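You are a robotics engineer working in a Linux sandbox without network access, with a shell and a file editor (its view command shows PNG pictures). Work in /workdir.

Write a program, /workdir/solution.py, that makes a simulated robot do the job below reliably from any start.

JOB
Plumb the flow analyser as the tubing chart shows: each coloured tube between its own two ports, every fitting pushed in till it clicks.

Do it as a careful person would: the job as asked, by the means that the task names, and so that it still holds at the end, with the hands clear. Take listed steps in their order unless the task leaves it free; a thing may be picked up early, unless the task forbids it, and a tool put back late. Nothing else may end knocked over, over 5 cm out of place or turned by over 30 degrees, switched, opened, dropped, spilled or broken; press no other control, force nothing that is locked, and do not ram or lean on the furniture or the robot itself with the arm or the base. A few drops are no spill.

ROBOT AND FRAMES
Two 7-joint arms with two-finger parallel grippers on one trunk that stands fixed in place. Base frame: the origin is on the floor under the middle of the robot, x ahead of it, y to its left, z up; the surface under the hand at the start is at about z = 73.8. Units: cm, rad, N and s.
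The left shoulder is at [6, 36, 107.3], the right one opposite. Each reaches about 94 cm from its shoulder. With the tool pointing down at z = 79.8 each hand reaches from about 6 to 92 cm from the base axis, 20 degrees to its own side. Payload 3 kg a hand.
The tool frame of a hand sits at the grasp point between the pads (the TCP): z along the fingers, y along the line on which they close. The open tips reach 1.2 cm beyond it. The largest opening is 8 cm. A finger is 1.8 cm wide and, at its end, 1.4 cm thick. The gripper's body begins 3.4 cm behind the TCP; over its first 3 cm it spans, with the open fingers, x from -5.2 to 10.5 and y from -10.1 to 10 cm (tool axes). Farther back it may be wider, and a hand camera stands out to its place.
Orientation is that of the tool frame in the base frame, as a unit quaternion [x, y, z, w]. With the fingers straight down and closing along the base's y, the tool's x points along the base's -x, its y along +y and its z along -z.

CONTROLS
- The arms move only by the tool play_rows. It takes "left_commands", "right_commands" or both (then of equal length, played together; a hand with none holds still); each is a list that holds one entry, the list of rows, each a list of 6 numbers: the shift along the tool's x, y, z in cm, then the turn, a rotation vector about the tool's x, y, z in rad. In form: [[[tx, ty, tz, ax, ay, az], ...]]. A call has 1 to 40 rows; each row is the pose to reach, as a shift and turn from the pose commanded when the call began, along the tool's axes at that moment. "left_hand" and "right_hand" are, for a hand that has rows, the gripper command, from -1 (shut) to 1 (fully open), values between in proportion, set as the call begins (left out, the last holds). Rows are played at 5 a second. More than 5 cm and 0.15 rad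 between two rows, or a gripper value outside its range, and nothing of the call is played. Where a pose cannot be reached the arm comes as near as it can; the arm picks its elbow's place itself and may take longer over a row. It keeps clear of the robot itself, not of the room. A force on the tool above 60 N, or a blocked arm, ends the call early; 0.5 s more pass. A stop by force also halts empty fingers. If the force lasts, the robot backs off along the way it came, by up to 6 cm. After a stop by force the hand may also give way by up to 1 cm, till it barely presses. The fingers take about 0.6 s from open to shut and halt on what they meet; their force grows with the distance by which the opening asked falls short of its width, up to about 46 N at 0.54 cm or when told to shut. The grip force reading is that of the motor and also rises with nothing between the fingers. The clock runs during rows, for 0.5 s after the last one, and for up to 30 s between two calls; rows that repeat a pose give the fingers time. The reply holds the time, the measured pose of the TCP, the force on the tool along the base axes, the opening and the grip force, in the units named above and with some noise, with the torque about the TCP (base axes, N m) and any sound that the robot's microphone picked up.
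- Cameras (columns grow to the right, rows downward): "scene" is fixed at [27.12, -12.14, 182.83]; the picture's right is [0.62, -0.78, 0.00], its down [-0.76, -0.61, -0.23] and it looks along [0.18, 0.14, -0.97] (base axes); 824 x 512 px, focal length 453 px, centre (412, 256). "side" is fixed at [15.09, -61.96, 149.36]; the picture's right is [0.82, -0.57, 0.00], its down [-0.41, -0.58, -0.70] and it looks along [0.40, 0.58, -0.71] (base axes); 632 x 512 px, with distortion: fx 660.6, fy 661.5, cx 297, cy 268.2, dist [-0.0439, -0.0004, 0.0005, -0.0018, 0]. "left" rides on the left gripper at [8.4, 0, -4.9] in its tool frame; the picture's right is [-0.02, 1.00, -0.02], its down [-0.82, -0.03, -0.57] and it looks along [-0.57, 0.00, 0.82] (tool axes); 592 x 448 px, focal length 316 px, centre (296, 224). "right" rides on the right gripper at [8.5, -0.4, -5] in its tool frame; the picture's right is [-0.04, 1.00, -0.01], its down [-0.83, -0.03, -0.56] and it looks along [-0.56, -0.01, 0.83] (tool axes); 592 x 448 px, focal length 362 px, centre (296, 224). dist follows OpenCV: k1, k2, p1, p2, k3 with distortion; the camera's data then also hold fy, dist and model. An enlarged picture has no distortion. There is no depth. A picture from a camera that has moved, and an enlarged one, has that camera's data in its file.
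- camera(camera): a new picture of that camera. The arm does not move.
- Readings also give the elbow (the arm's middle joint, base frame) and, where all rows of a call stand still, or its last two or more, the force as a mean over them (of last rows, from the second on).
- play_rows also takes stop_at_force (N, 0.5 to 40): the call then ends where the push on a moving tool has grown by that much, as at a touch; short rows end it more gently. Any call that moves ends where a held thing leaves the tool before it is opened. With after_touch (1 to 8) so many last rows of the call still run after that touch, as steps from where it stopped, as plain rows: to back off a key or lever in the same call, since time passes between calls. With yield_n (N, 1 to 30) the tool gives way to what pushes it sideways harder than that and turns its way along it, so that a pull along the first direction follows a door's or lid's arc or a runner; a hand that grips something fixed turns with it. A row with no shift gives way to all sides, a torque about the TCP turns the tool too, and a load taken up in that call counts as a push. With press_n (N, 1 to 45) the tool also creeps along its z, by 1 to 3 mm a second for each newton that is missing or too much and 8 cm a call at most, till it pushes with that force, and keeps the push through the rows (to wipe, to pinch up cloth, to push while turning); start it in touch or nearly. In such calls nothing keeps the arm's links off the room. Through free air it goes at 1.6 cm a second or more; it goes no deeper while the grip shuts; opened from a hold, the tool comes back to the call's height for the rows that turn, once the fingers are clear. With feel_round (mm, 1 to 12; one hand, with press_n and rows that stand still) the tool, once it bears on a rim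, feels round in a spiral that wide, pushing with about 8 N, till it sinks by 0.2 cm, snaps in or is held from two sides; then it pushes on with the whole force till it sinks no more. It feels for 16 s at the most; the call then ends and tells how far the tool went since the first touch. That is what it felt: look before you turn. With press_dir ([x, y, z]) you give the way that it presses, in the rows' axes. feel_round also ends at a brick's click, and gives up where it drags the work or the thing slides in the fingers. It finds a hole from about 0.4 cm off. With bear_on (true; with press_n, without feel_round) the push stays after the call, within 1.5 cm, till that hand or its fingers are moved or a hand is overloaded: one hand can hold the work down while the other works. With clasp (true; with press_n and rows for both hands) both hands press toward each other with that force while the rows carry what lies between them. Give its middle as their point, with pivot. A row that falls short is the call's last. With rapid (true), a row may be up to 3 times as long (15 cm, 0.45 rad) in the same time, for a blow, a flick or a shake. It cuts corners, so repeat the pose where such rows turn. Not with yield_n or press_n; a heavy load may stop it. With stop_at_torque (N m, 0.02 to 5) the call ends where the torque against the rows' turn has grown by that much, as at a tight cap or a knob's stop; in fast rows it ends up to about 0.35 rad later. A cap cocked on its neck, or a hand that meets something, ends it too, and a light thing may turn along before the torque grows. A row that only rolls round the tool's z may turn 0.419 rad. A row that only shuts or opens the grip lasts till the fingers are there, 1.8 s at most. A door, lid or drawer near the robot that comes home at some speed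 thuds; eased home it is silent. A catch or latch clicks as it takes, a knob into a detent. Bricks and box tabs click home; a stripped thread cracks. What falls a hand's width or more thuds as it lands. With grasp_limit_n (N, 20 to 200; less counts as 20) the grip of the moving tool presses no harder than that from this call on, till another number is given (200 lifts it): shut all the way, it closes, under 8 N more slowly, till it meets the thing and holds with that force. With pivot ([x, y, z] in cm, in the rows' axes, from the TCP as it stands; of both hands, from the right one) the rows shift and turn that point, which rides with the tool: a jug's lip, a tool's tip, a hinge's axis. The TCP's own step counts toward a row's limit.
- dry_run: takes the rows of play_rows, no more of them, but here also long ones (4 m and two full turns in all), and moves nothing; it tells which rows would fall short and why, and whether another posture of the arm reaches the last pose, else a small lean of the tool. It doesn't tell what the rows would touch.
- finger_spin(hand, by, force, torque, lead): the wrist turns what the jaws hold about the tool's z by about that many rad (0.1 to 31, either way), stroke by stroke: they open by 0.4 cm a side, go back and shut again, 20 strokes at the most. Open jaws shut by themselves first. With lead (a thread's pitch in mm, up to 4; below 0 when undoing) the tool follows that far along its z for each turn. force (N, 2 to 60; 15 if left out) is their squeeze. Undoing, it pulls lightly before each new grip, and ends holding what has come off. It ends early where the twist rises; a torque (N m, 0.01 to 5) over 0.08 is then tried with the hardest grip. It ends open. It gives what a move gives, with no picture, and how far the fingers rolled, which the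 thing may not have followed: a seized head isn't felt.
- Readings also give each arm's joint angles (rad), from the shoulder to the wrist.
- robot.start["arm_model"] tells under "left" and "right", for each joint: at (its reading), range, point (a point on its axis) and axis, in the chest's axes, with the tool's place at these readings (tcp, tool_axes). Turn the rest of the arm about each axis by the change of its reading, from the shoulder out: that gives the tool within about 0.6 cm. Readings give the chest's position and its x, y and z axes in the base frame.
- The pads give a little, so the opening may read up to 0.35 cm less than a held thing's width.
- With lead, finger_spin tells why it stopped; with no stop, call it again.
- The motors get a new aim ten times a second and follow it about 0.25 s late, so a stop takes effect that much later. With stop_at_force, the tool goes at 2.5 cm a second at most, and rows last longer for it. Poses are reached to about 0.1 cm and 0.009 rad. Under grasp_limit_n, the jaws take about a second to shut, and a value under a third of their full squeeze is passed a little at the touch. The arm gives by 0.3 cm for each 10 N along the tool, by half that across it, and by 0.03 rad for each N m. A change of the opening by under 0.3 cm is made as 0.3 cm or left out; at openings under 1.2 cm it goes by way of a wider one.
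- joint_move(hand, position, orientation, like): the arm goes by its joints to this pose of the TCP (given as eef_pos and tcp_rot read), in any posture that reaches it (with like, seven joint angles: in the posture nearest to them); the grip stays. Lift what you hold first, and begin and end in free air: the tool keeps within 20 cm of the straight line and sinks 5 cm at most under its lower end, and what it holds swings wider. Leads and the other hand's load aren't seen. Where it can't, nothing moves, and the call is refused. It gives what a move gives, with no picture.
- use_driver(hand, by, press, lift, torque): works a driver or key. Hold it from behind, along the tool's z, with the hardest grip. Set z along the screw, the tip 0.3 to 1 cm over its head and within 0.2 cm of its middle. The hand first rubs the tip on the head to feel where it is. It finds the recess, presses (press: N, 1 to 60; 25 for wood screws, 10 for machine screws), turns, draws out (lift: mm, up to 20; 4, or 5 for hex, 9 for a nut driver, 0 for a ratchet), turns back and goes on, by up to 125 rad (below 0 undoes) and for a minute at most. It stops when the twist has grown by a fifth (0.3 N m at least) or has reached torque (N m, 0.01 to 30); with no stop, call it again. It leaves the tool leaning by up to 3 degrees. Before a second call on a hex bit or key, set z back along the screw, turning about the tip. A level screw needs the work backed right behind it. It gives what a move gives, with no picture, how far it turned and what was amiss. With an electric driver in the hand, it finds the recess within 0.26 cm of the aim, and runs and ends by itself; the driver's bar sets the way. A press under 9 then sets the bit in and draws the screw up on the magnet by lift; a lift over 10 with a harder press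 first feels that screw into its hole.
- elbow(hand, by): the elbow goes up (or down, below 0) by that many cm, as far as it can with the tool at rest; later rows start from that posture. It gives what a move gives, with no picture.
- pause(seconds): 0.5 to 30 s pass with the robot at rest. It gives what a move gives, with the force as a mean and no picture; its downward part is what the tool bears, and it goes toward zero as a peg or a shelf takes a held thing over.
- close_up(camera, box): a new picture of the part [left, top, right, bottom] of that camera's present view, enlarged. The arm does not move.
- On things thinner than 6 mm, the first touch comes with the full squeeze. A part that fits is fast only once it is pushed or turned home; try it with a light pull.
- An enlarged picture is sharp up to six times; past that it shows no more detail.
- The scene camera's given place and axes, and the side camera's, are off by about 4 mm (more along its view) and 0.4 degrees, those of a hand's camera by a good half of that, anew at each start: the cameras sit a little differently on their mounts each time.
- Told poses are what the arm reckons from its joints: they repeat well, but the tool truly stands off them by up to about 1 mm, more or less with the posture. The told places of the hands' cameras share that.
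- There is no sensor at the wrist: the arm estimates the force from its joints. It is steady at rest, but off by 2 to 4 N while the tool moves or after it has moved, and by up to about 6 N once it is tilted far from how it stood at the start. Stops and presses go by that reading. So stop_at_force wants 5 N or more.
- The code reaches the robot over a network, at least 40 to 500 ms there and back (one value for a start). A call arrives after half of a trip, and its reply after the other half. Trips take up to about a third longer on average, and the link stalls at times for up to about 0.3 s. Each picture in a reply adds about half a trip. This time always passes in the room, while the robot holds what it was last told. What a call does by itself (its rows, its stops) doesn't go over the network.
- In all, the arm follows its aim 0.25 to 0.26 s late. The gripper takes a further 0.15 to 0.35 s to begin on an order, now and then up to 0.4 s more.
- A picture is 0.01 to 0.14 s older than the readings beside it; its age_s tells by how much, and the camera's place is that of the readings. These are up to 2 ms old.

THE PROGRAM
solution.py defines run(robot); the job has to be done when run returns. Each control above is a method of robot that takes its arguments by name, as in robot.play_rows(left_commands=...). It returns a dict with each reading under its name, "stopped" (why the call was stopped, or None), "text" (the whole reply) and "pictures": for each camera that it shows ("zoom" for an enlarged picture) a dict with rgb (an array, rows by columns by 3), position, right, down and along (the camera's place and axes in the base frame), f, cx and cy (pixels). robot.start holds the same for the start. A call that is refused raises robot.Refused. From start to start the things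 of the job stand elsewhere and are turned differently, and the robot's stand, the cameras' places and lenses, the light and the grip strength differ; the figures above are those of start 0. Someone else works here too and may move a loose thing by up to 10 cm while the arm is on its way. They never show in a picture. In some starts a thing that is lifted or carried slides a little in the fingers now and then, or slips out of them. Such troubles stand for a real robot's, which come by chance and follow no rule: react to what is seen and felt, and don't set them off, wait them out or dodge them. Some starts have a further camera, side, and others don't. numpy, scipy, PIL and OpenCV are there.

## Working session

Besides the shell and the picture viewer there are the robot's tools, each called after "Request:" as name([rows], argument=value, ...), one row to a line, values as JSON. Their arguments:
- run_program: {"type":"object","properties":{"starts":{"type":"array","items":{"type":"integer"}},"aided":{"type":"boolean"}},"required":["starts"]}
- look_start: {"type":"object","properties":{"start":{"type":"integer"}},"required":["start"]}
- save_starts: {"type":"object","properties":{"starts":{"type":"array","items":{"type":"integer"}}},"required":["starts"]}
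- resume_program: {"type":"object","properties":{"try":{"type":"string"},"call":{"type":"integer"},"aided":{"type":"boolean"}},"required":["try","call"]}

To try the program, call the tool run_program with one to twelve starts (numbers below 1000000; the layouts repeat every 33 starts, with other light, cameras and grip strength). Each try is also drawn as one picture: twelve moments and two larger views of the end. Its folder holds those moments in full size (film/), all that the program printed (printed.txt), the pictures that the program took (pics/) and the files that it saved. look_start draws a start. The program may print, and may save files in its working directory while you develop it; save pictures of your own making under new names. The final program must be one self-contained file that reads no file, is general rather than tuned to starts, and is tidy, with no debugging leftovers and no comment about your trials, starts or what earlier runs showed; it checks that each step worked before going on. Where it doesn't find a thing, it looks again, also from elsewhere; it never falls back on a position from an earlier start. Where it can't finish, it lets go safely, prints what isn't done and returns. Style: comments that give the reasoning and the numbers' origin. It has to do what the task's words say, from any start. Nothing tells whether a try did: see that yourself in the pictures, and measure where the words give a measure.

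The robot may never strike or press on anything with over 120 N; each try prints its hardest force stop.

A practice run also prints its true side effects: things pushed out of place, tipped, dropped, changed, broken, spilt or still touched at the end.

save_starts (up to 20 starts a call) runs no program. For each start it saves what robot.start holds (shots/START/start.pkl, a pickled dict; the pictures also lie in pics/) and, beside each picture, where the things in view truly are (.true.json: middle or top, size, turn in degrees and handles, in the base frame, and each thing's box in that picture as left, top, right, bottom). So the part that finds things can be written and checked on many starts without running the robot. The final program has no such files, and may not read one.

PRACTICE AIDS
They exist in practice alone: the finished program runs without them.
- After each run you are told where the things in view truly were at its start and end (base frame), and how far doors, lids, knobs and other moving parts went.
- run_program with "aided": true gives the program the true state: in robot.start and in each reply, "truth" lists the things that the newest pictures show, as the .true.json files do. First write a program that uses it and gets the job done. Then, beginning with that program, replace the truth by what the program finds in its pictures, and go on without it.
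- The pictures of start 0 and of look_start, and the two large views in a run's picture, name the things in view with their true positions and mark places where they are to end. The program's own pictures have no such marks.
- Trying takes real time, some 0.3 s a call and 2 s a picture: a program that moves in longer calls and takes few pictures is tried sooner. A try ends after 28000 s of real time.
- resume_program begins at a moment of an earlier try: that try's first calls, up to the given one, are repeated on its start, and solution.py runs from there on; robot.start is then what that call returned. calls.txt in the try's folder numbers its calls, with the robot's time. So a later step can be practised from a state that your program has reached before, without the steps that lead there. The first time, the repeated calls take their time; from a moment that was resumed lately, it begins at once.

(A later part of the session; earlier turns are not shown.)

View /workdir/my/a.png

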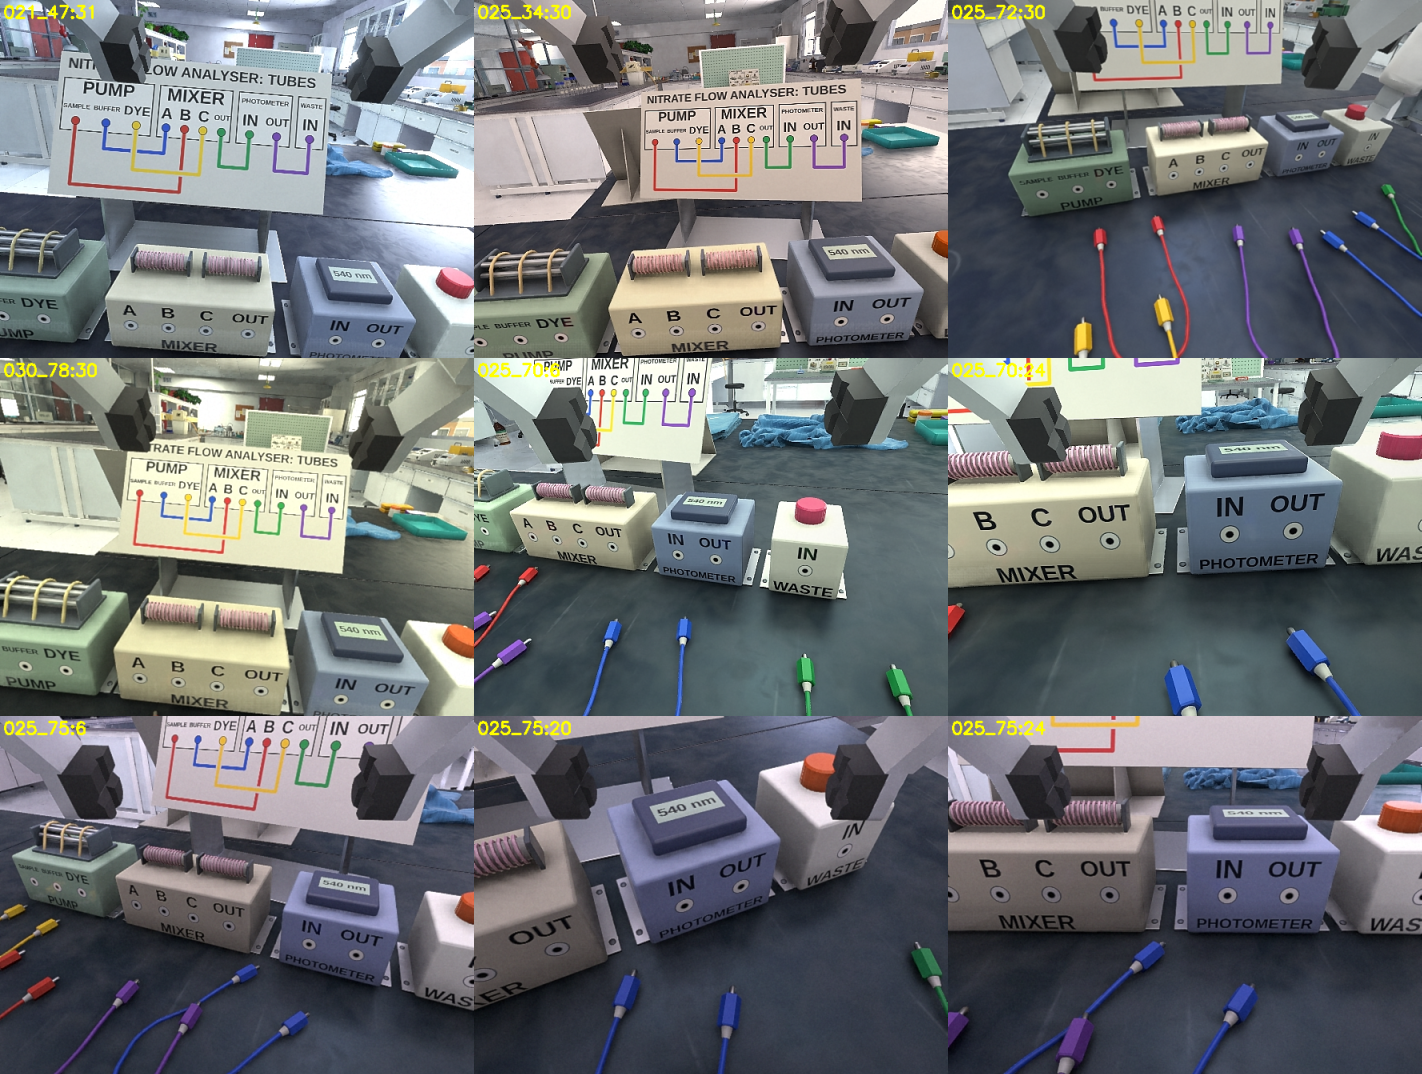

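```bash
cd /workdir && ls && wc -l src/*.py && cat src/b_vision.py
```

```text
base.py
build.sh
chaos.py
d.sh
e1.py
e2.py
e3.py
e4.py
ed.py
geo.py
lib0.py
m.sh
mont.py
my
p.sh
pics
pp.py
rs.py
runs
shots
solution.py
src
src_013
src_017
src_021
src_025
src_030
st.py
start0
t1.py
t10.py
t11.py
t12.py
t13.py
t14.py
t15.py
t16.py
t2.py
t3.py
t4.py
t5.py
t6.py
t7.py
t8.py
t9.py
vis.py
x1.py
  110 src/a_head.py
  327 src/b_vision.py
  177 src/c_hand.py
  222 src/d_survey.py
  565 src/e_job.py
   54 src/z_dbg.py
 1455 total


# ---------------------------------------------------------------------------------- seeing

class View:
    """A hand camera's picture with its geometry."""

    def __init__(self, picture, fix):
        self.rgb = np.ascontiguousarray(picture["rgb"], dtype=np.uint8)
        self.f = picture["f"]
        self.centre = np.array([picture["cx"], picture["cy"]], float)
        self.size = np.array(self.rgb.shape[1::-1])
        self.told_eye = np.array(picture["position"], float)
        self.told_axes = np.array([picture[k] for k in ("right", "down", "along")], float).T
        self.masks = {}
        self.correct(fix)

    def correct(self, fix):
        """Apply the camera's mounting error: a shift and a turn, in the camera's axes."""
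        self.eye = self.told_eye + self.told_axes @ fix[:3]
        self.axes = self.told_axes @ Rotation.from_rotvec(fix[3:]).as_matrix()

    def project(self, points):
        q = (np.asarray(points) - self.eye) @ self.axes
        return self.centre + self.f * q[..., :2] / np.maximum(q[..., 2:], 1e-3)

    def rays(self, pixels):
        q = (np.asarray(pixels, float) - self.centre) / self.f
        return unit(np.concatenate([q, np.ones_like(q[..., :1])], -1) @ self.axes.T)

    def on_plane(self, pixels, level, normal=UP):
        rays = self.rays(pixels)
        return self.eye + rays * ((level - self.eye @ normal) / (rays @ normal))[..., None]

    def px_per_cm(self, points):
        return self.f / ((points - self.eye) @ self.axes[:, 2])

    def span(self, length, level):
        """An odd number of pixels for a length in the middle of the picture, at this height."""
        return int(length * self.px_per_cm(self.on_plane(self.centre, level))) | 1

    def holds(self, pixels, margin=1):
        return np.all((pixels > margin) & (pixels < self.size - margin), axis=-1)

    def mask(self, colour):
        if not self.masks:
            self.masks = colour_masks(self.rgb)
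        return self.masks[colour]


def pixels_of(mask):
    """Centres of a mask's pixels: the picture's corner is at (0, 0)."""
    return np.argwhere(mask)[:, ::-1] + 0.5


def sample(image, pixels):
    """The image's values at a two-dimensional array of pixels."""
    at = np.asarray(pixels - 0.5, np.float32)
    return cv2.remap(np.asarray(image, np.float32), at[..., 0], at[..., 1], cv2.INTER_LINEAR)


def closed(image, shape):
    """The image with the dips filled in that this shape doesn't fit into."""
    return cv2.morphologyEx(image, cv2.MORPH_CLOSE, np.uint8(shape), borderValue=0)


def colour_masks(rgb):
    """Which pixels show each tube colour.

    The bench can be tinted much like a tube, so the cut in saturation is set for each picture,
    half way between the background and the pixels that are surely of that colour.
    """
    hue, saturation, value = cv2.split(cv2.cvtColor(
        cv2.GaussianBlur(rgb.astype(np.float32) / 255, (0, 0), 0.6), cv2.COLOR_RGB2HSV))
    masks = {}
    for colour, (middle, spread) in HUES.items():
        off = np.abs(wrap((hue - middle) * DEG))
        purity = saturation * np.clip(np.cos(off), 0, 1)
        chroma = purity * value
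        in_hue = off < spread * DEG
        # Three quarters of any picture are background; a tube is over 0.42 in saturation.
        dull, faint = np.percentile(purity, 75), np.percentile(chroma, 75)
        sure = in_hue & (purity > max(0.42, dull + 0.1)) & (chroma > max(0.17, faint + 0.07))
        masks[colour] = np.zeros(hue.shape, np.uint8)
        if sure.sum() < 8:
            continue
        cut = max(0.3, (dull + np.median(purity[sure])) / 2)
        likely = in_hue & (purity > cut) & (chroma > 0.3 * np.median(chroma[sure]))
        # An overexposed face is paler and off in hue, yet purer than white under a colour cast.
        pale = (value > GLARE) & (purity > max(0.25, dull + 0.06)) & (off < 1.6 * spread * DEG)
        count, parts = cv2.connectedComponents((sure | likely | pale).astype(np.uint8))
        mask = (np.bincount(parts[sure], minlength=count) > 2)[parts].astype(np.uint8)
        # Blur spreads a colour over a dark bench; the true rim is where it has half faded.
        near = np.ones((5, 5))
        strong = 2 * chroma > cv2.dilate(chroma, near) + cv2.erode(chroma, near)
        masks[colour] = mask & (cv2.erode(mask, near) | strong)
    return masks


def gaps_in(mask, length):
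    """Where a line in the mask breaks off and runs on, as under something that lies across it."""
    lines = (np.eye(length), np.eye(length)[::-1], np.ones((1, length)), np.ones((length, 1)))
    return np.max([closed(mask, line) for line in lines], 0) > cv2.dilate(mask, np.ones((3, 3)))


def centre_on_bores(view, points, across):
    """Move guesses on the modules' face to the middle of the dark bore beside each.

    Also gives how clearly a light ring closes round each: near 0.8 for a port, near 0 for
    a letter. The bore's radius is 0.3 cm and the ring's 0.8 cm.
    """
    grey = cv2.cvtColor(view.rgb, cv2.COLOR_RGB2GRAY)
    face = np.array([across, UP])
    disc = grid((-0.5, 0.5, 21), (-0.5, 0.5, 21))
    disc = disc[np.linalg.norm(disc, axis=1) < 0.52] @ face
    for _ in range(6):
        patch = sample(grey, view.project(points[:, None] + disc))
        patch -= patch.min(1, keepdims=True)
        dark = np.clip(1.75 - 2.5 * patch / (patch.max(1, keepdims=True) + 1), 0, 1)
        points = points + dark @ disc / dark.sum(1, keepdims=True)
    circle = np.array([heading(a)[:2] for a in np.arange(16) * np.pi / 8]) @ face
    ring = sample(grey, view.project(points[:, None] + 0.57 * circle))
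    bore = sample(grey, view.project(points[:, None] + 0.12 * circle))
    return points, (ring.min(1) - bore.max(1)) / (ring.max(1) + 10)


def port_pixels(view, level, across):
    """Pixels of all ports in a view, given their rough height and the way the row runs."""
    grey = cv2.cvtColor(view.rgb, cv2.COLOR_RGB2GRAY).astype(np.float32)
    # From 25 to 50 cm away a bore is a dark spot, 4 to 8 pixels wide.
    spots = cv2.GaussianBlur(grey, (0, 0), 1.3) - cv2.GaussianBlur(grey, (0, 0), 4)
    pixels = pixels_of((spots == cv2.erode(spots, np.ones((5, 5)))) & (spots < -3))
    points = view.on_plane(pixels[view.rays(pixels)[:, 2] < -0.2], level)
    points = points[np.linalg.norm(points - view.eye, axis=1) < 75]
    if not len(points):
        return np.zeros((0, 2))
    points, clarity = centre_on_bores(view, points, across)
    kept = []
    for i in np.argsort(-clarity):
        if clarity[i] > 0.35 and all(np.linalg.norm(points[i] - points[j]) > 2 for j in kept):
            kept.append(i)
    return view.project(points[kept][best_line(points[kept], 0.7)])


def chart_colours(view, foot, across):
    """The colours of the chart's ports from left to right, or None if they aren't all seen.

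    A coloured line runs down from each port's dot. So a level sweep just under the dots crosses
    ten thin stripes on white paper, two of each colour; all sweeps that do so get a vote.
    """
    # Dividing by the paper beside a line takes out the camera's colour cast.
    rgb = cv2.GaussianBlur(view.rgb.astype(np.float32) / 255, (0, 0), 0.8)
    paper = cv2.morphologyEx(rgb, cv2.MORPH_CLOSE, np.ones((15, 15)))
    hue, ink, _ = cv2.split(cv2.cvtColor(rgb / (paper + 0.01), cv2.COLOR_RGB2HSV))
    ink *= paper.min(2) > np.maximum(0.25, 0.7 * paper.max(2))
    sweep = np.arange(45, -45, -0.1)[:, None]
    votes = Counter()
    # The chart may stand a little turned, which tilts its rows in this plane.
    for height, slope in grid((8, 36, 57), (-0.1, 0.1, 5)):
        pixels = view.project(foot + sweep * across + (height + slope * sweep) * UP)
        column, row = pixels[view.holds(pixels)].astype(int).T
        stripes = find_peaks(ink[row, column], prominence=0.18, width=(2, 25))[0]
        colours = [min(HUES, key=lambda colour: abs(wrap((HUES[colour][0] - seen) * DEG)))
                   for seen in hue[row, column][stripes]]
        if all(colours.count(colour) == 2 for colour in HUES):
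            votes[tuple(colours)] += 1
    for colours, count in votes.most_common(1):
        if count >= max(5, 0.7 * sum(votes.values())):
            return colours
    return None


class Fitting:
    """A fitting's pose: the middle of its body, yaw, pitch (stem up), roll, and its scale."""

    # The body's corners; its ends are chamfered by 0.08 cm.
    CORNERS = np.array([[x, r * np.cos(a), r * np.sin(a)]
                        for x, r in ((-HEX_HALF, HEX_RADIUS - 0.08), (0.08 - HEX_HALF, HEX_RADIUS),
                                     (HEX_HALF - 0.08, HEX_RADIUS), (HEX_HALF, HEX_RADIUS - 0.08))
                        for a in np.arange(6) * np.pi / 3])

    def __init__(self, colour, pose, match=0.0):
        self.colour, self.pose, self.match = colour, np.array(pose, float), match
        self.middle = self.pose[:3]
        self.yaw, self.pitch, self.roll, self.scale = self.pose[3:]
        self.axes = Rotation.from_euler("ZYX", [self.yaw, -self.pitch, self.roll]).as_matrix()

    def point(self, along):
        """A point of the axis, by its nominal distance ahead of the middle."""
        return self.middle + self.axes[:, 0] * along * self.scale

    def placed(self, shape):
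        """Points given in the nominal fitting's own axes, in the base frame."""
        return self.middle + self.scale * shape @ self.axes.T

    def grasp(self, back=0):
        """The TCP's place to take it: the pads on its rear, the front 0.5 cm sticking out."""
        return self.point(-0.6 - back) - OVER_AXIS * attitude(self.yaw, self.pitch)[:, 2]

    def changed(self, shift=(0, 0, 0), yaw=0, pitch=0, roll=0, scale=0):
        return Fitting(self.colour, self.pose + [*shift, yaw, pitch, roll, scale])


def body_rims(view, fitting):
    """Sixty points round the body's outline, in its own axes, and their normals in the picture."""
    corners = view.project(fitting.placed(Fitting.CORNERS))
    hull = cv2.convexHull(corners.astype(np.float32), returnPoints=False)[:, 0]
    hull = np.append(hull, hull[0])
    sides = np.diff(corners[hull], axis=0)
    way = np.append(0, np.cumsum(np.linalg.norm(sides, axis=1)))
    at = (np.arange(60) + 0.5) / 60 * way[-1]
    shape = np.column_stack([np.interp(at, way, axis) for axis in Fitting.CORNERS[hull].T])
    return shape, unit(sides[np.searchsorted(way, at) - 1])[:, ::-1] * [1, -1]


def tail_rims(view, fitting):
    """The same for a fitting in the fingers, which is seen from behind.

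    Glare whitens its top face there, so the rims used are the rear face's lower outline and
    the upper halves of the cone's foot and of the tube's root, whose offset tells the pitch.
    """
    shape, normals = body_rims(view, fitting)
    rear = shape[:, 0] < 0.1 - HEX_HALF
    rims = [(shape[rear], normals[rear])]
    spokes = np.array([[0, np.sin(a), np.cos(a)]
                       for a in fitting.roll + np.linspace(-75, 75, 16) * DEG])
    for behind, radius, outward in ((0, CONE_RADIUS, -1), (CONE, TUBE / 2, 1)):
        circle = [-HEX_HALF - behind, 0, 0] + radius * spokes
        near, far = (view.project(fitting.placed(circle + k * spokes)) for k in (0, 0.1 * outward))
        rims.append((circle, unit(far - near)))
    return [np.vstack(part) for part in zip(*rims)]


class Outline:
    """Where the fitting's colour ends in a view, searched for across the expected rims.

    Where the colour runs on, as into the tube, nothing is found.
    """

    def __init__(self, view, fitting, rims, reach):
        self.view, self.px_per_cm = view, view.px_per_cm(fitting.middle)
        self.blur = 0.015 + 0.5 / self.px_per_cm
        shape, normals = rims(view, fitting)
        points = view.project(fitting.placed(shape))
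        steps = np.linspace(-1, 1, 61) * (reach + self.blur) * self.px_per_cm
        lines = points[:, None] + steps[:, None] * normals[:, None]
        inside = sample(view.mask(fitting.colour), lines) > 0.5
        rim = inside[:, :-1] & ~inside[:, 1:] & view.holds(lines[:, 1:])
        between = (steps[:-1] + steps[1:]) / 2
        nearest = between[np.argmin(np.where(rim, np.abs(between), np.inf), axis=1)]
        found = rim.any(1)
        self.shape, self.normals = shape[found], normals[found]
        self.rim = (points + normals * nearest[:, None])[found]
        self.searched = max(np.sum(view.holds(points) | found), 20)

    def gaps(self, fitting):
        """How far a fitting's rims are from those found, in blur widths."""
        off = self.view.project(fitting.placed(self.shape)) - self.rim
        return np.sum(off * self.normals, axis=1) / self.px_per_cm / self.blur


def fit_fitting(views, guess, doubt, starts, rims=body_rims):
    """Fit a fitting's pose to the views, from each of the starts, and give the best.

    doubt tells how far each number of the guess may be off. The result's match is the share
    of the rims found where the fit puts them, in the view where that share is least.
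    """
    def misfit(pose, outlines, slack):
        # A Cauchy loss discounts shadows and crossing tubes. Neighbouring rim points err
        # alike, so each counts for a quarter of a measurement.
        fitting = Fitting(guess.colour, pose)
        gap = np.concatenate([outline.gaps(fitting) for outline in outlines])
        robust = np.sign(gap) * slack * np.sqrt(np.log1p((gap / slack) ** 2))
        return np.concatenate([robust / 2, (pose - guess.pose) / doubt])

    def refine(fitting):
        for reach, slack in ((0.6, 4), (0.4, 2.5), (0.25, 1.5), (0.15, 1)):
            outlines = [Outline(view, fitting, rims, reach) for view in views]
            fitting = Fitting(guess.colour, least_squares(
                misfit, fitting.pose, args=(outlines, slack), x_scale=doubt, max_nfev=8).x)
        fitting.match = min(np.sum(np.abs(outline.gaps(fitting)) < 2) / outline.searched
                            for outline in outlines)
        return fitting

    if not all(view.holds(view.project(guess.middle), -80) for view in views):
        return Fitting(guess.colour, guess.pose)
    return max(map(refine, starts), key=lambda fitting: fitting.match)


def tail_evidence(view, fitting):
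    """How well the picture behind the body shows a white cone and then the tube, 0 to 2."""
    def patch(image, along, half_width):
        points = grid((*along, 5), (-half_width, half_width, 9), (0, 0, 1)) @ fitting.axes.T
        return sample(image, view.project(fitting.middle + points).reshape(5, 9, 2))

    white = patch(view.rgb.min(2), (-HEX_HALF - 0.7, -HEX_HALF - 0.3), 0.3).mean() / 150
    end = -HEX_HALF - CONE
    tube = patch(view.mask(fitting.colour), (end - 1.3, end - 0.3), 0.6).max(1).mean()
    return min(white, 1) + tube


def lying_fittings(view, colour, bench, wanted):
    """Fittings of one colour in a view from above, at the places that wanted(point) allows."""
    mask, level = view.mask(colour), bench + AXIS_HEIGHT
    # Glare can bleach the top face altogether: a white strip, under 1 cm wide, within the colour.
    strip = np.ones((view.span(1.3, level),) * 2)
    mask = closed(mask | closed(mask, strip) & (view.rgb.max(2) > 255 * GLARE), np.ones((3, 3)))
    # The body is at least 0.7 cm thick from its rim to its middle, two tubes side by side 0.4.
    depth = cv2.distanceTransform(mask, cv2.DIST_L2, cv2.DIST_MASK_PRECISE)
    inner = depth > 0
    depth[inner] = (depth[inner] - 0.5) / view.px_per_cm(view.on_plane(pixels_of(inner), level))
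    count, cores = cv2.connectedComponents((depth > 0.43).astype(np.uint8))
    found = []
    for core in range(1, count):
        pixel = pixels_of(cores == core).mean(0)
        middle = view.on_plane(pixel, level)
        if depth[cores == core].max() > 1.4 or not view.holds(pixel, 30) or not wanted(middle):
            continue
        turns = [Fitting(colour, [*middle, yaw, 0, 0, 1])
                 for yaw in np.arange(-18, 18) * 10 * DEG]
        evidence = np.array([tail_evidence(view, turn) for turn in turns])
        guess = turns[np.argmax(2 * evidence + np.roll(evidence, 1) + np.roll(evidence, -1))]
        fitting = fit_fitting([view], guess, [1, 1, 0.05, 0.5, 0.03, 0.2, 0.08], [guess])
        if fitting.match > 0.55 and tail_evidence(view, fitting) > 0.8 and all(
                np.linalg.norm(fitting.middle - other.middle) > 1.2 for other in found):
            found.append(fitting)
    return found
```

```bash
cd /workdir && cat src/a_head.py src/d_survey.py; cat t15.py t16.py; cat build.sh
```

```text
"""Plumb the flow analyser: each coloured tube between the two ports that the chart gives it.

1. Find the ten ports with both hand cameras, and from those views the cameras' mounting errors.
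2. Read the colour of each port off the chart.
3. Tube by tube: take one fitting, hoist the tube clear of the others, lay it down before its
   ports and push the fitting in till it snaps; then do the same with the other fitting.
4. Look at all the ports again and redo whatever is not home.

Lengths are in cm, angles in rad, forces in N, places in the base frame unless stated.
"""
from collections import Counter
from contextlib import suppress
from itertools import permutations, product

import cv2
import numpy as np
from scipy.cluster.hierarchy import fclusterdata
from scipy.optimize import least_squares
from scipy.signal import find_peaks
from scipy.spatial import cKDTree
from scipy.spatial.distance import pdist
from scipy.spatial.transform import Rotation

UP = np.array([0.0, 0.0, 1.0])
FINGERS_DOWN = np.diag([-1.0, 1.0, -1.0])
DEG = np.pi / 180

# Nominal sizes, measured in enlarged pictures. Real parts differ from them by a few percent.
BENCH_Z = 73.8          # as the job states it; only aims the first look
PORT_COUNT = 10         # pump 3, mixer 4, photometer 2, waste 1: left to right, as on the chart
PORT_HEIGHT = 4.65      # a port's axis over the bench
HEX_RADIUS = 0.8        # a fitting's hexagonal body, to its corners
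HEX_HALF = 1.2          # half of that body's length
AXIS_HEIGHT = 0.7       # the axis of a fitting that lies on a flat
STEM = 1.0              # the steel stem ahead of the body; all of it goes into the port
CONE = 0.8              # the white cone behind the body, where the tube comes out
CONE_RADIUS = 0.43      # at its foot
TUBE = 0.4              # a tube's thickness
HANG = 37.0             # how far a tube hangs down from the hand that holds one fitting

# Hue of each tube in degrees, and how far a colour cast or shade may move it.
HUES = {"red": (2, 22), "yellow": (50, 22), "green": (140, 28), "blue": (225, 17),
        "purple": (271, 24)}
GLARE = 0.96            # from this share of full brightness on, a pixel is overexposed

# With the fingers leaning forward by this much, the hand's body clears the modules' front edge
# at a port, while its camera still clears the things on the bench at a pick.
LEAN = 20 * DEG
MOST_LEAN = 24 * DEG    # with this the camera is only just above a fitting on the bench
OVER_AXIS = 0.88        # the TCP over a gripped fitting's axis: the tips clear the bench by 1 mm
OPEN = 2.6              # leaves 0.5 cm on each side of a fitting, and clears its neighbours
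GENTLE, FIRM = 20, 200  # the lowest limit for the grip, and the one that lifts it
FULL_PUSH = 44.0        # push fits take up to 42 N; the arm stops at 60 N
SAFE_Z = BENCH_Z + 17   # the things on the modules reach 13 cm over the bench
REACH = 70.0            # from shoulder to wrist; the straight arm has 71.9 cm
TWIST = 145 * DEG       # of the wrist's 164 degrees; leaning sideways uses up the rest
SNAG = 9.0              # a pull that counts as caught; the force reading is off by up to 6 N
PATIENCE = 12           # failures after which a tube is given up
GIVE = 0.05             # the most that the arm gives for each newton; 0.03 cm is usual

# How far a hand camera may sit off its told place and axes, by the robot's description.
MOUNT_DOUBT = np.array([0.25, 0.25, 0.35, 0.25 * DEG, 0.25 * DEG, 0.25 * DEG])

# How hard a fitting is to get at; the numbers are its cost in the choice of the next one.
CLEAR, CROWDED, BLOCKED = 0, 1, 10
# How a push ends.
SNAPPED, ENTERED, MISSED = "snapped", "entered", "missed"


def unit(v):
    v = np.asarray(v, float)
    return v / np.linalg.norm(v, axis=-1, keepdims=True)


def wrap(angle):
    return (angle + np.pi) % (2 * np.pi) - np.pi


def heading(yaw):
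    return np.array([np.cos(yaw), np.sin(yaw), 0.0])


def attitude(yaw, lean, bank=0):
    """Tool axes with the fingers leaning from straight down toward yaw, and sideways by bank."""
    return Rotation.from_euler("ZXY", [yaw, bank, -lean]).as_matrix() @ FINGERS_DOWN


def finger_drop(lean):
    """From the TCP down to the fingers' lowest corner."""
    return 1.25 * np.cos(lean) + 0.9 * abs(np.sin(lean))


def grid(*spans):
    """All points of a box whose spans are given as (from, to, count)."""
    axes = np.meshgrid(*[np.linspace(*span) for span in spans], indexing="ij")
    return np.stack(axes, -1).reshape(-1, len(spans))


def best_line(points, tolerance):
    """Indices of the largest set of points that lie on one straight line."""
    best = np.arange(min(len(points), 1))
    for i, a in enumerate(points):
        for b in points[:i]:
            if np.linalg.norm(b - a) > 4 * tolerance:
                along = unit(b - a)
                off = points - a - np.outer((points - a) @ along, along)
                near = np.flatnonzero(np.linalg.norm(off, axis=1) < tolerance)
                if len(near) > len(best):
                    best = near
    return best


# ---------------------------------------------------------------------------------- surveying

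class Panel:
    """The row of ports from left to right, and a frame on the bench under its middle:
    out from the modules' face, to the left, and up."""

    def __init__(self, ports):
        self.ports = ports[np.argsort(-ports[:, 1])]
        self.left = unit((self.ports[0] - self.ports[-1]) * [1, 1, 0])
        self.ahead = np.cross(self.left, UP)
        self.yaw = np.arctan2(self.ahead[1], self.ahead[0])
        self.origin = (self.ports[0] + self.ports[-1]) / 2 - PORT_HEIGHT * UP
        self.bench = self.origin[2]
        self.axes = np.array([-self.ahead, self.left, UP])
        self.sides = self.local(self.ports)[:, 1]

    def at(self, out, side, up):
        return self.origin + np.array([out, side, up]) @ self.axes

    def local(self, points):
        return (points - self.origin) @ self.axes.T


def gather_ports(sightings):
    """The ports' rough places, and the sightings with the number of the port at each pixel."""
    def cloud(hand, level):
        return np.vstack([view.on_plane(pixels, level)
                          for number, view, pixels in sightings if number == hand])

    # One camera's rays all meet at the ports' height. Each camera gets a height of its own,
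    # since in slanting views its mounting error would else shift the ports by up to 2 cm.
    levels = [max(BENCH_Z + PORT_HEIGHT + np.arange(-4, 4, 0.1),
                  key=lambda level: np.exp(-pdist(cloud(hand, level)) / 0.5).sum())
              for hand in (0, 1)]
    seen = [view.on_plane(pixels, levels[hand]) for hand, view, pixels in sightings]
    points = np.vstack(seen)
    # Ports are at least 4.5 cm apart, and each is seen more often than any stray spot.
    heaps = fclusterdata(points[:, :2], 3, "distance", method="average")
    ranked = Counter(heaps).most_common() + [(None, 1)] * (PORT_COUNT + 1)
    if ranked[PORT_COUNT - 1][1] <= ranked[PORT_COUNT][1]:
        raise Trouble("the ten ports weren't found")
    ports = np.array([np.median(points[heaps == heap], axis=0) for heap, _ in ranked[:PORT_COUNT]])
    matched = []
    for (hand, view, pixels), places in zip(sightings, seen):
        gaps, owners = cKDTree(ports[:, :2]).query(places[:, :2])
        matched.append((hand, view, pixels[gaps < 2], owners[gaps < 2]))
    return ports, matched


def adjust_bundle(sightings):
    """The ports' places and both cameras' mounting errors, from (hand's number, view, pixels)."""
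    ports, matched = gather_ports(sightings)
    design = np.column_stack([np.ones(PORT_COUNT), ports[:, 1]])

    def misfit(numbers):
        fixes, places = numbers[:12].reshape(2, 6), numbers[12:].reshape(-1, 3)
        errors = []
        for hand, view, pixels, owners in matched:
            view.correct(fixes[hand] * MOUNT_DOUBT)
            seen = places[owners]
            errors.append((view.project(seen) - pixels) / view.px_per_cm(seen)[:, None])
        # A sighting is as good as the arm's pose, 0.05 cm; the row is straight and level.
        bow = places[:, 0] - design @ np.linalg.lstsq(design, places[:, 0], rcond=None)[0]
        return np.concatenate([np.vstack(errors).ravel() / 0.05, numbers[:12],
                               bow / 0.1, (places[:, 2] - places[:, 2].mean()) / 0.1])

    numbers = least_squares(misfit, np.append(np.zeros(12), ports), loss="soft_l1", f_scale=2).x
    dbg("bundle", [len(s[2]) for s in sightings], "rms", np.std(misfit(numbers)), numbers[:12])  #DBG
    if np.mean(np.abs(misfit(numbers)) < 3) < 0.9:
        raise Trouble("the views of the ports don't agree")
    return numbers[12:].reshape(-1, 3), numbers[:12].reshape(2, 6) * MOUNT_DOUBT


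def survey(hands):
    """Find the ports: roughly from afar, then closely from three sides with each hand."""
    def sight(number, eye, target, across):
        hand = hands[number]
        yaw = np.arctan2(*np.subtract(target, eye)[1::-1])
        hand.travel(*hand.pose_to_see(eye, target, yaw), opening=8)
        view = hand.view()
        pixels = port_pixels(view, level, across)
        sightings.append((number, view, pixels))
        return view.on_plane(pixels, level)

    level, sightings, rough = BENCH_Z + PORT_HEIGHT, [], np.zeros((0, 3))
    for shift in (0, 8, -6):
        # These two wide views take in all of the bench that the arms can reach.
        for number, hand in enumerate(hands):
            eye, target = [38 + shift, 26 * hand.sign, level + 24], [75, 16 * hand.sign, level]
            rough = np.vstack([rough, sight(number, eye, target, heading(90 * DEG))])
        row = rough[best_line(rough, 1.0)]
        if len(row) < PORT_COUNT:
            continue
        panel = Panel(row)
        # From 26 cm a hand sees its half of the row; views 55 degrees apart give the depth.
        for number, hand in enumerate(hands):
            hands[1 - number].park()
            for side, swing, rise in ((22, 25, 50), (16, 0, 30), (10, -30, 42)):
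                target = panel.at(0, hand.sign * (side + shift), PORT_HEIGHT)
                toward = heading(panel.yaw + hand.sign * swing * DEG)
                eye = target + 26 * (np.sin(rise * DEG) * UP - np.cos(rise * DEG) * toward)
                sight(number, eye, target, panel.left)
        with suppress(Trouble):
            ports, (hands[0].fix, hands[1].fix) = adjust_bundle(sightings)
            return Panel(ports)
    raise Trouble("the ten ports weren't found")


def read_chart(hands, panel):
    """The colour of each port. The chart stands about 20 cm behind the modules' face."""
    for out, side, up in ((22, 0, 34), (16, 6, 30), (16, -6, 30), (30, 0, 40)):
        eye = panel.at(out, side, up)
        hand, other = hands if eye[1] > 0 else hands[::-1]
        other.park()
        hand.travel(*hand.pose_to_see(eye, panel.at(-20, side, 16), panel.yaw), opening=8)
        colours = chart_colours(hand.view(), panel.at(-20, 0, 0), panel.left)
        if colours:
            return colours
    raise Trouble("the chart couldn't be read")


class Layout:
    """The loose fittings and all tubes before the modules, as seen from above."""

    def __init__(self, panel):
        self.panel, self.fittings = panel, []
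        self.tubes = {colour: np.zeros((0, 3)) for colour in HUES}
        self.crossings = {pair: [] for pair in permutations(HUES, 2)}   # by (upper, lower) tube

    def on_bench(self, points):
        """Whether points are before the modules and within the arms' reach."""
        out, side, _ = self.panel.local(points).T
        return (out > 0.4) & (out < 45) & (np.abs(side) < 62)

    def add(self, view):
        def points(mask):
            places = view.on_plane(pixels_of(mask), self.panel.bench + TUBE)
            return places[self.on_bench(places)]

        # A tube hides up to about 2 cm of one that it crosses aslant.
        length = view.span(2, self.panel.bench)
        for colour in HUES:
            self.tubes[colour] = np.vstack([self.tubes[colour], points(view.mask(colour))[::3]])
            gaps = gaps_in(view.mask(colour), length)
            for upper in set(HUES) - {colour}:
                self.crossings[upper, colour].extend(points(gaps & view.mask(upper)))
            for new in lying_fittings(view, colour, self.panel.bench, self.on_bench):
                if not self.find(new, 1.5):
                    self.fittings.append(new)

    def find(self, fitting, within):
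        return next((seen for seen in self.ends(fitting.colour)
                     if np.linalg.norm(seen.middle - fitting.middle) < within), None)

    def ends(self, colour):
        return [fitting for fitting in self.fittings if fitting.colour == colour]

    def points_of(self, colours):
        return np.vstack([np.zeros((0, 3))] + [self.tubes[colour] for colour in colours])

    def lies_on(self, upper, fitting):
        """How much another tube hinders hoisting by this fitting. Lying across its tube, that
        one is dragged along; just behind the fitting, it is even carried up."""
        over, under = self.crossings[upper, fitting.colour], self.crossings[fitting.colour, upper]
        if len(over) <= len(under) / 2:
            return CLEAR
        return np.interp(np.linalg.norm(over - fitting.middle, axis=1).min(), (6, 14), (7, 3))

    def bight(self, fitting):
        """1 if the rest of its tube lies to the left of a fitting, -1 if to the right."""
        left = heading(fitting.yaw + 90 * DEG)
        return 1 if np.mean((self.tubes[fitting.colour] - fitting.middle) @ left) > 0 else -1

    def trace(self, fitting):
        """Follow the tube back from a fitting's cone, 1 cm at a time: places, and yaws there."""
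        place = fitting.point(-HEX_HALF - CONE) * [1, 1, 0] + self.panel.bench * UP
        back, course = -heading(fitting.yaw), []
        for _ in range(16):
            span = (self.tubes[fitting.colour] - place) * [1, 1, 0]
            far = np.linalg.norm(span, axis=1)
            onward = (far > 0.5) & (far < 1.8) & (span @ back > 0.75 * far)
            if not onward.any():
                break
            back = unit(span[onward].mean(0))
            place = place + back
            course.append((place, np.arctan2(-back[1], -back[0])))
        return course

    def hindrance(self, fitting, place, yaw, colours, fixed=()):
        """How much the tubes of these colours are in the way of a grasp on a fitting or its tube.

        The open fingers take up the room from 1.3 to 2.8 cm on each side. They can stand on a
        tube that lies on the bench, but not on a fitting. A tube that is fixed in a port comes
        down to the bench only 12 cm out, and nearer than that it would catch in the fingers.
        """
        def room(points):
            span = np.reshape(points, (-1, 3)) - place
            across = np.abs(span @ heading(yaw + 90 * DEG))
            return across[np.abs(span @ heading(yaw) - 0.3) < 1.5].min(initial=np.inf)

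        bodies = [other.point(along) for other in self.fittings
                  if other is not fitting and other.colour in colours
                  for along in np.linspace(-HEX_HALF - CONE / 2, HEX_HALF, 15)]
        arches = self.points_of(set(fixed) - {fitting.colour})
        free = room(self.points_of(set(colours) - {fitting.colour}))
        if free < 0.55 or room(bodies) < 3.2 or room(
                arches[self.panel.local(arches)[:, 0] < 12]) < 1.7:
            return BLOCKED
        return CROWDED if free < 2.9 else CLEAR

    def clear_spot(self, colour, outs, sides, shunned):
        """The most central place in a patch of the bench that leaves room for the open hand."""
        def distances(points):
            return cKDTree(np.vstack([*points, self.panel.origin])[:, :2]).query(spots[:, :2])[0]

        spots = np.array([self.panel.at(*spot, 0) for spot in grid((*outs, 9), (*sides, 15))])
        bodies = [other.middle for other in self.fittings if other.colour != colour]
        room = np.minimum(distances([self.points_of(set(HUES) - {colour}), *shunned]), 4.5)
        room += np.minimum(distances(bodies), 7)
        return spots[np.argmax(room - 0.15 * np.linalg.norm(spots - spots.mean(0), axis=1))]
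import sys,glob,re
from t5 import *
src=open('src/b_vision.py').read()
s=src[src.index('def chart_colours'):src.index('class Fitting')].replace("    for colours, count in votes.most_common(1):","    return votes\n    for colours, count in votes.most_common(1):")
exec(s)
runs=[re.sub('start','',d.split('/')[-1]) for r in ('017','021','025','030') for d in sorted(glob.glob(f'runs/{r}_*'))]
out=[]
for run in runs:
    M=pics(run); P=panel_of(run)
    for k,f in list(M.items())[:30]:
        p=json.load(open(f[:-4]+'.json'))
        if k>20 and p['along'][2]>-0.47 and p['position'][2]>P.bench+29.5:
            V=chart_colours(View(load(f),np.zeros(6)),P.at(-20,0,0),P.left)
            out.append((V[tuple('red,blue,yellow,blue,red,yellow,green,green,purple,purple'.split(','))],sum(V.values()),run,k))
print(sorted(out))
from t5 import *
ims=[]
for a in sys.argv[1:]:
    run,k=a.split(':'); v=View(load(pics(run)[int(k)]),np.zeros(6))
    rgb = cv2.GaussianBlur(v.rgb.astype(np.float32) / 255, (0, 0), 0.8)
    paper = cv2.morphologyEx(rgb, cv2.MORPH_CLOSE, np.ones((15, 15)))
    hue, ink, _ = cv2.split(cv2.cvtColor(rgb / (paper + 0.01), cv2.COLOR_RGB2HSV))
    ink *= paper.min(2) > np.maximum(0.25, 0.7 * paper.max(2))
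    im=cv2.cvtColor(np.dstack([hue,np.ones_like(hue),np.where(ink>.18,1,ink*2).astype(np.float32)]),cv2.COLOR_HSV2BGR)
    ims+=[(im*255).astype(np.uint8)[::-1,::-1].copy()]
mont(ims,'my/a.png',2,1)
#!/bin/bash
# build.sh [final]
cd /workdir
if [ "$1" = final ]; then cat src/[a-y]_*.py | grep -v '#DBG$' > solution.py; else cat src/[a-z]_*.py > solution.py; fi
python3 -c "import ast;ast.parse(open('solution.py').read())" && wc -l solution.py
```

```bash
cd /workdir && cat t5.py; cat pp.py; cat mont.py | head -40; ls runs | tr '\n' ' '; ./build.sh final; time python3 t15.py
```

```text
import re,sys,json,time
exec(''.join(open(f'src/{n}.py').read() for n in ('a_head','b_vision','c_hand','d_survey')))
from mont import mont
from pp import pics,load
np.set_printoptions(precision=2,suppress=True)
SIDES=np.array([30.5,25.5,20.5,10.8,6.1,1.5,-3.7,-13.8,-19.2,-30.5])
def panel_of(run):
    a,b=run.split('_')
    l=next(l for l in open(f'runs/{a}_start{b}/dbg.txt') if ' panel ' in l)
    w=l.replace('[',' ').replace(']',' ').split(); o=np.array(w[2:5],float); y=float(w[5])*DEG
    return Panel(o+PORT_HEIGHT*UP+SIDES[:,None]*heading(y+np.pi/2))
if __name__=='__main__':
    run=sys.argv[1]; M=pics(run); P=panel_of(run); ims=[]
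    for c in map(int,sys.argv[3:]):
        k=max(x for x in M if x<=c); v=View(load(M[k]),np.zeros(6)); L=Layout(P); L.add(v)
        print(k,[(f.colour[0],*P.local(f.middle)[:2].round().tolist(),round((f.yaw-P.yaw)/DEG),round(float(f.match),2),round(float(f.scale),2),round(float(tail_evidence(v,f)),2)) for f in L.fittings])
        im=v.rgb[...,::-1].copy(); im2=im//2; im2[v.mask(sys.argv[2])>0]=255
        for f in L.fittings:
            for p in v.project(f.placed(body_rims(v,f)[0])): im2[min(int(p[1]),447),min(int(p[0]),591)]=(0,255,0)
        ims+=[im[::-1,::-1].copy(),im2[::-1,::-1].copy()]
    mont(ims,'my/a.png',2,1)
import sys,glob,re,json,cv2,numpy as np
from mont import mont
def pics(run):
    a,b=run.split('_'); d=f'/workdir/runs/{a}_start{b}'
    calls=[int(re.match(r'\s*(\d+)',l).group(1)) for l in open(d+'/calls.txt') if re.match(r'\s*\d+',l) and ('camera' in l or 'close_up' in l)]
    files=sorted((f for f in glob.glob(d+'/pics/*.png') if '/000_' not in f),key=lambda f:int(f.split('/')[-1].split('_')[0]))
    assert len(calls)==len(files),(len(calls),len(files))
    return dict(zip(calls,files))
def load(f):
    P=json.load(open(f[:-4]+'.json')); P['rgb']=cv2.imread(f)[...,::-1]; return P
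if __name__=='__main__':
    ims=[]
    for a in sys.argv[3:]:
        if ':' in a: r,a=a.split(':'); M=pics(r)
        k=max(c for c in M if c<=int(a))
        im=cv2.imread(M[k])[::-1,::-1].copy(); cv2.putText(im,f'{r}:{k}',(4,22),0,.7,(0,255,255),2); ims.append(im)
    mont(ims,'my/a.png',int(sys.argv[1]),float(sys.argv[2]))
import sys, numpy as np, cv2
def mont(files, out, cols, scale=1.0):
    ims=[cv2.imread(f) if isinstance(f,str) else f for f in files]
    ims=[cv2.resize(i,None,fx=scale,fy=scale,interpolation=cv2.INTER_AREA if scale<1 else cv2.INTER_CUBIC) for i in ims]
    h=max(i.shape[0] for i in ims); w=max(i.shape[1] for i in ims)
    rows=(len(ims)+cols-1)//cols
    M=np.zeros((rows*h,cols*w,3),np.uint8)
    for k,i in enumerate(ims):
        M[k//cols*h:k//cols*h+i.shape[0],k%cols*w:k%cols*w+i.shape[1]]=i
    cv2.imwrite(out,M)
if __name__=='__main__':
    mont(sys.argv[4:],sys.argv[1],int(sys.argv[2]),float(sys.argv[3]))
011_start0 011_start16 011_start3 012_start0 013_start0 013_start1 013_start12 013_start15 013_start3 014_start3 015_start1 016_start1 017_start35 017_start37 017_start38 017_start39 017_start40 017_start41 017_start42 017_start43 017_start44 017_start45 017_start46 017_start48 018_start46 019_start46 020_start46 021_start33 021_start34 021_start36 021_start47 021_start49 021_start50 021_start51 021_start52 024_start52 025_start101 025_start114 025_start34 025_start69 025_start70 025_start72 025_start73 025_start74 025_start75 025_start77 025_start80 025_start82 026_start74 027_start74 028_start74 029_start74 030_start102 030_start105 030_start110 030_start66 030_start67 030_start71 030_start76 030_start78 030_start79 030_start83 030_start84 030_start85 031_start20 031_start21 031_start22 031_start23 031_start24 031_start25 031_start26 031_start27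 031_start28 031_start29 031_start30 031_start31 1372 solution.py
[(4, 4, '021_36', 31), (4, 4, '030_78', 33), (4, 5, '030_78', 30), (4, 6, '021_47', 31), (5, 6, '025_72', 87), (7, 7, '030_102', 30), (7, 8, '030_76', 31), (8, 8, '030_105', 30), (8, 9, '017_42', 30), (9, 11, '017_44', 31), (10, 11, '021_47', 35), (10, 11, '030_85', 30), (10, 12, '025_74', 32), (10, 13, '017_45', 30), (10, 13, '017_48', 31), (11, 11, '017_43', 31), (11, 14, '025_70', 60), (11, 15, '021_34', 30), (11, 16, '025_34', 30), (12, 12, '021_52', 31), (12, 12, '030_66', 29), (13, 13, '021_33', 30), (13, 14, '025_69', 33), (13, 15, '025_77', 32), (13, 16, '017_39', 31), (14, 15, '030_84', 32), (15, 16, '017_37', 30), (15, 20, '017_46', 30), (16, 17, '017_41', 31), (16, 19, '030_110', 31), (17, 18, '025_80', 31), (17, 18, '030_79', 32), (18, 19, '025_114', 31), (20, 21, '025_101', 31), (20, 21, '025_75', 57), (20, 22, '017_38', 30), (21, 21, '017_35', 29), (21, 21, '021_50', 31), (21, 21, '025_82', 30), (21, 22, '021_49', 29), (21, 23, '017_40', 31), (22, 25, '030_67', 30), (23, 24, '030_71', 30), (27, 29, '025_73', 32), (28, 29, '021_51', 31), (30, 31, '030_83', 30)]
real	0m4.496s
user	0m4.403s
sys	0m0.255s
```

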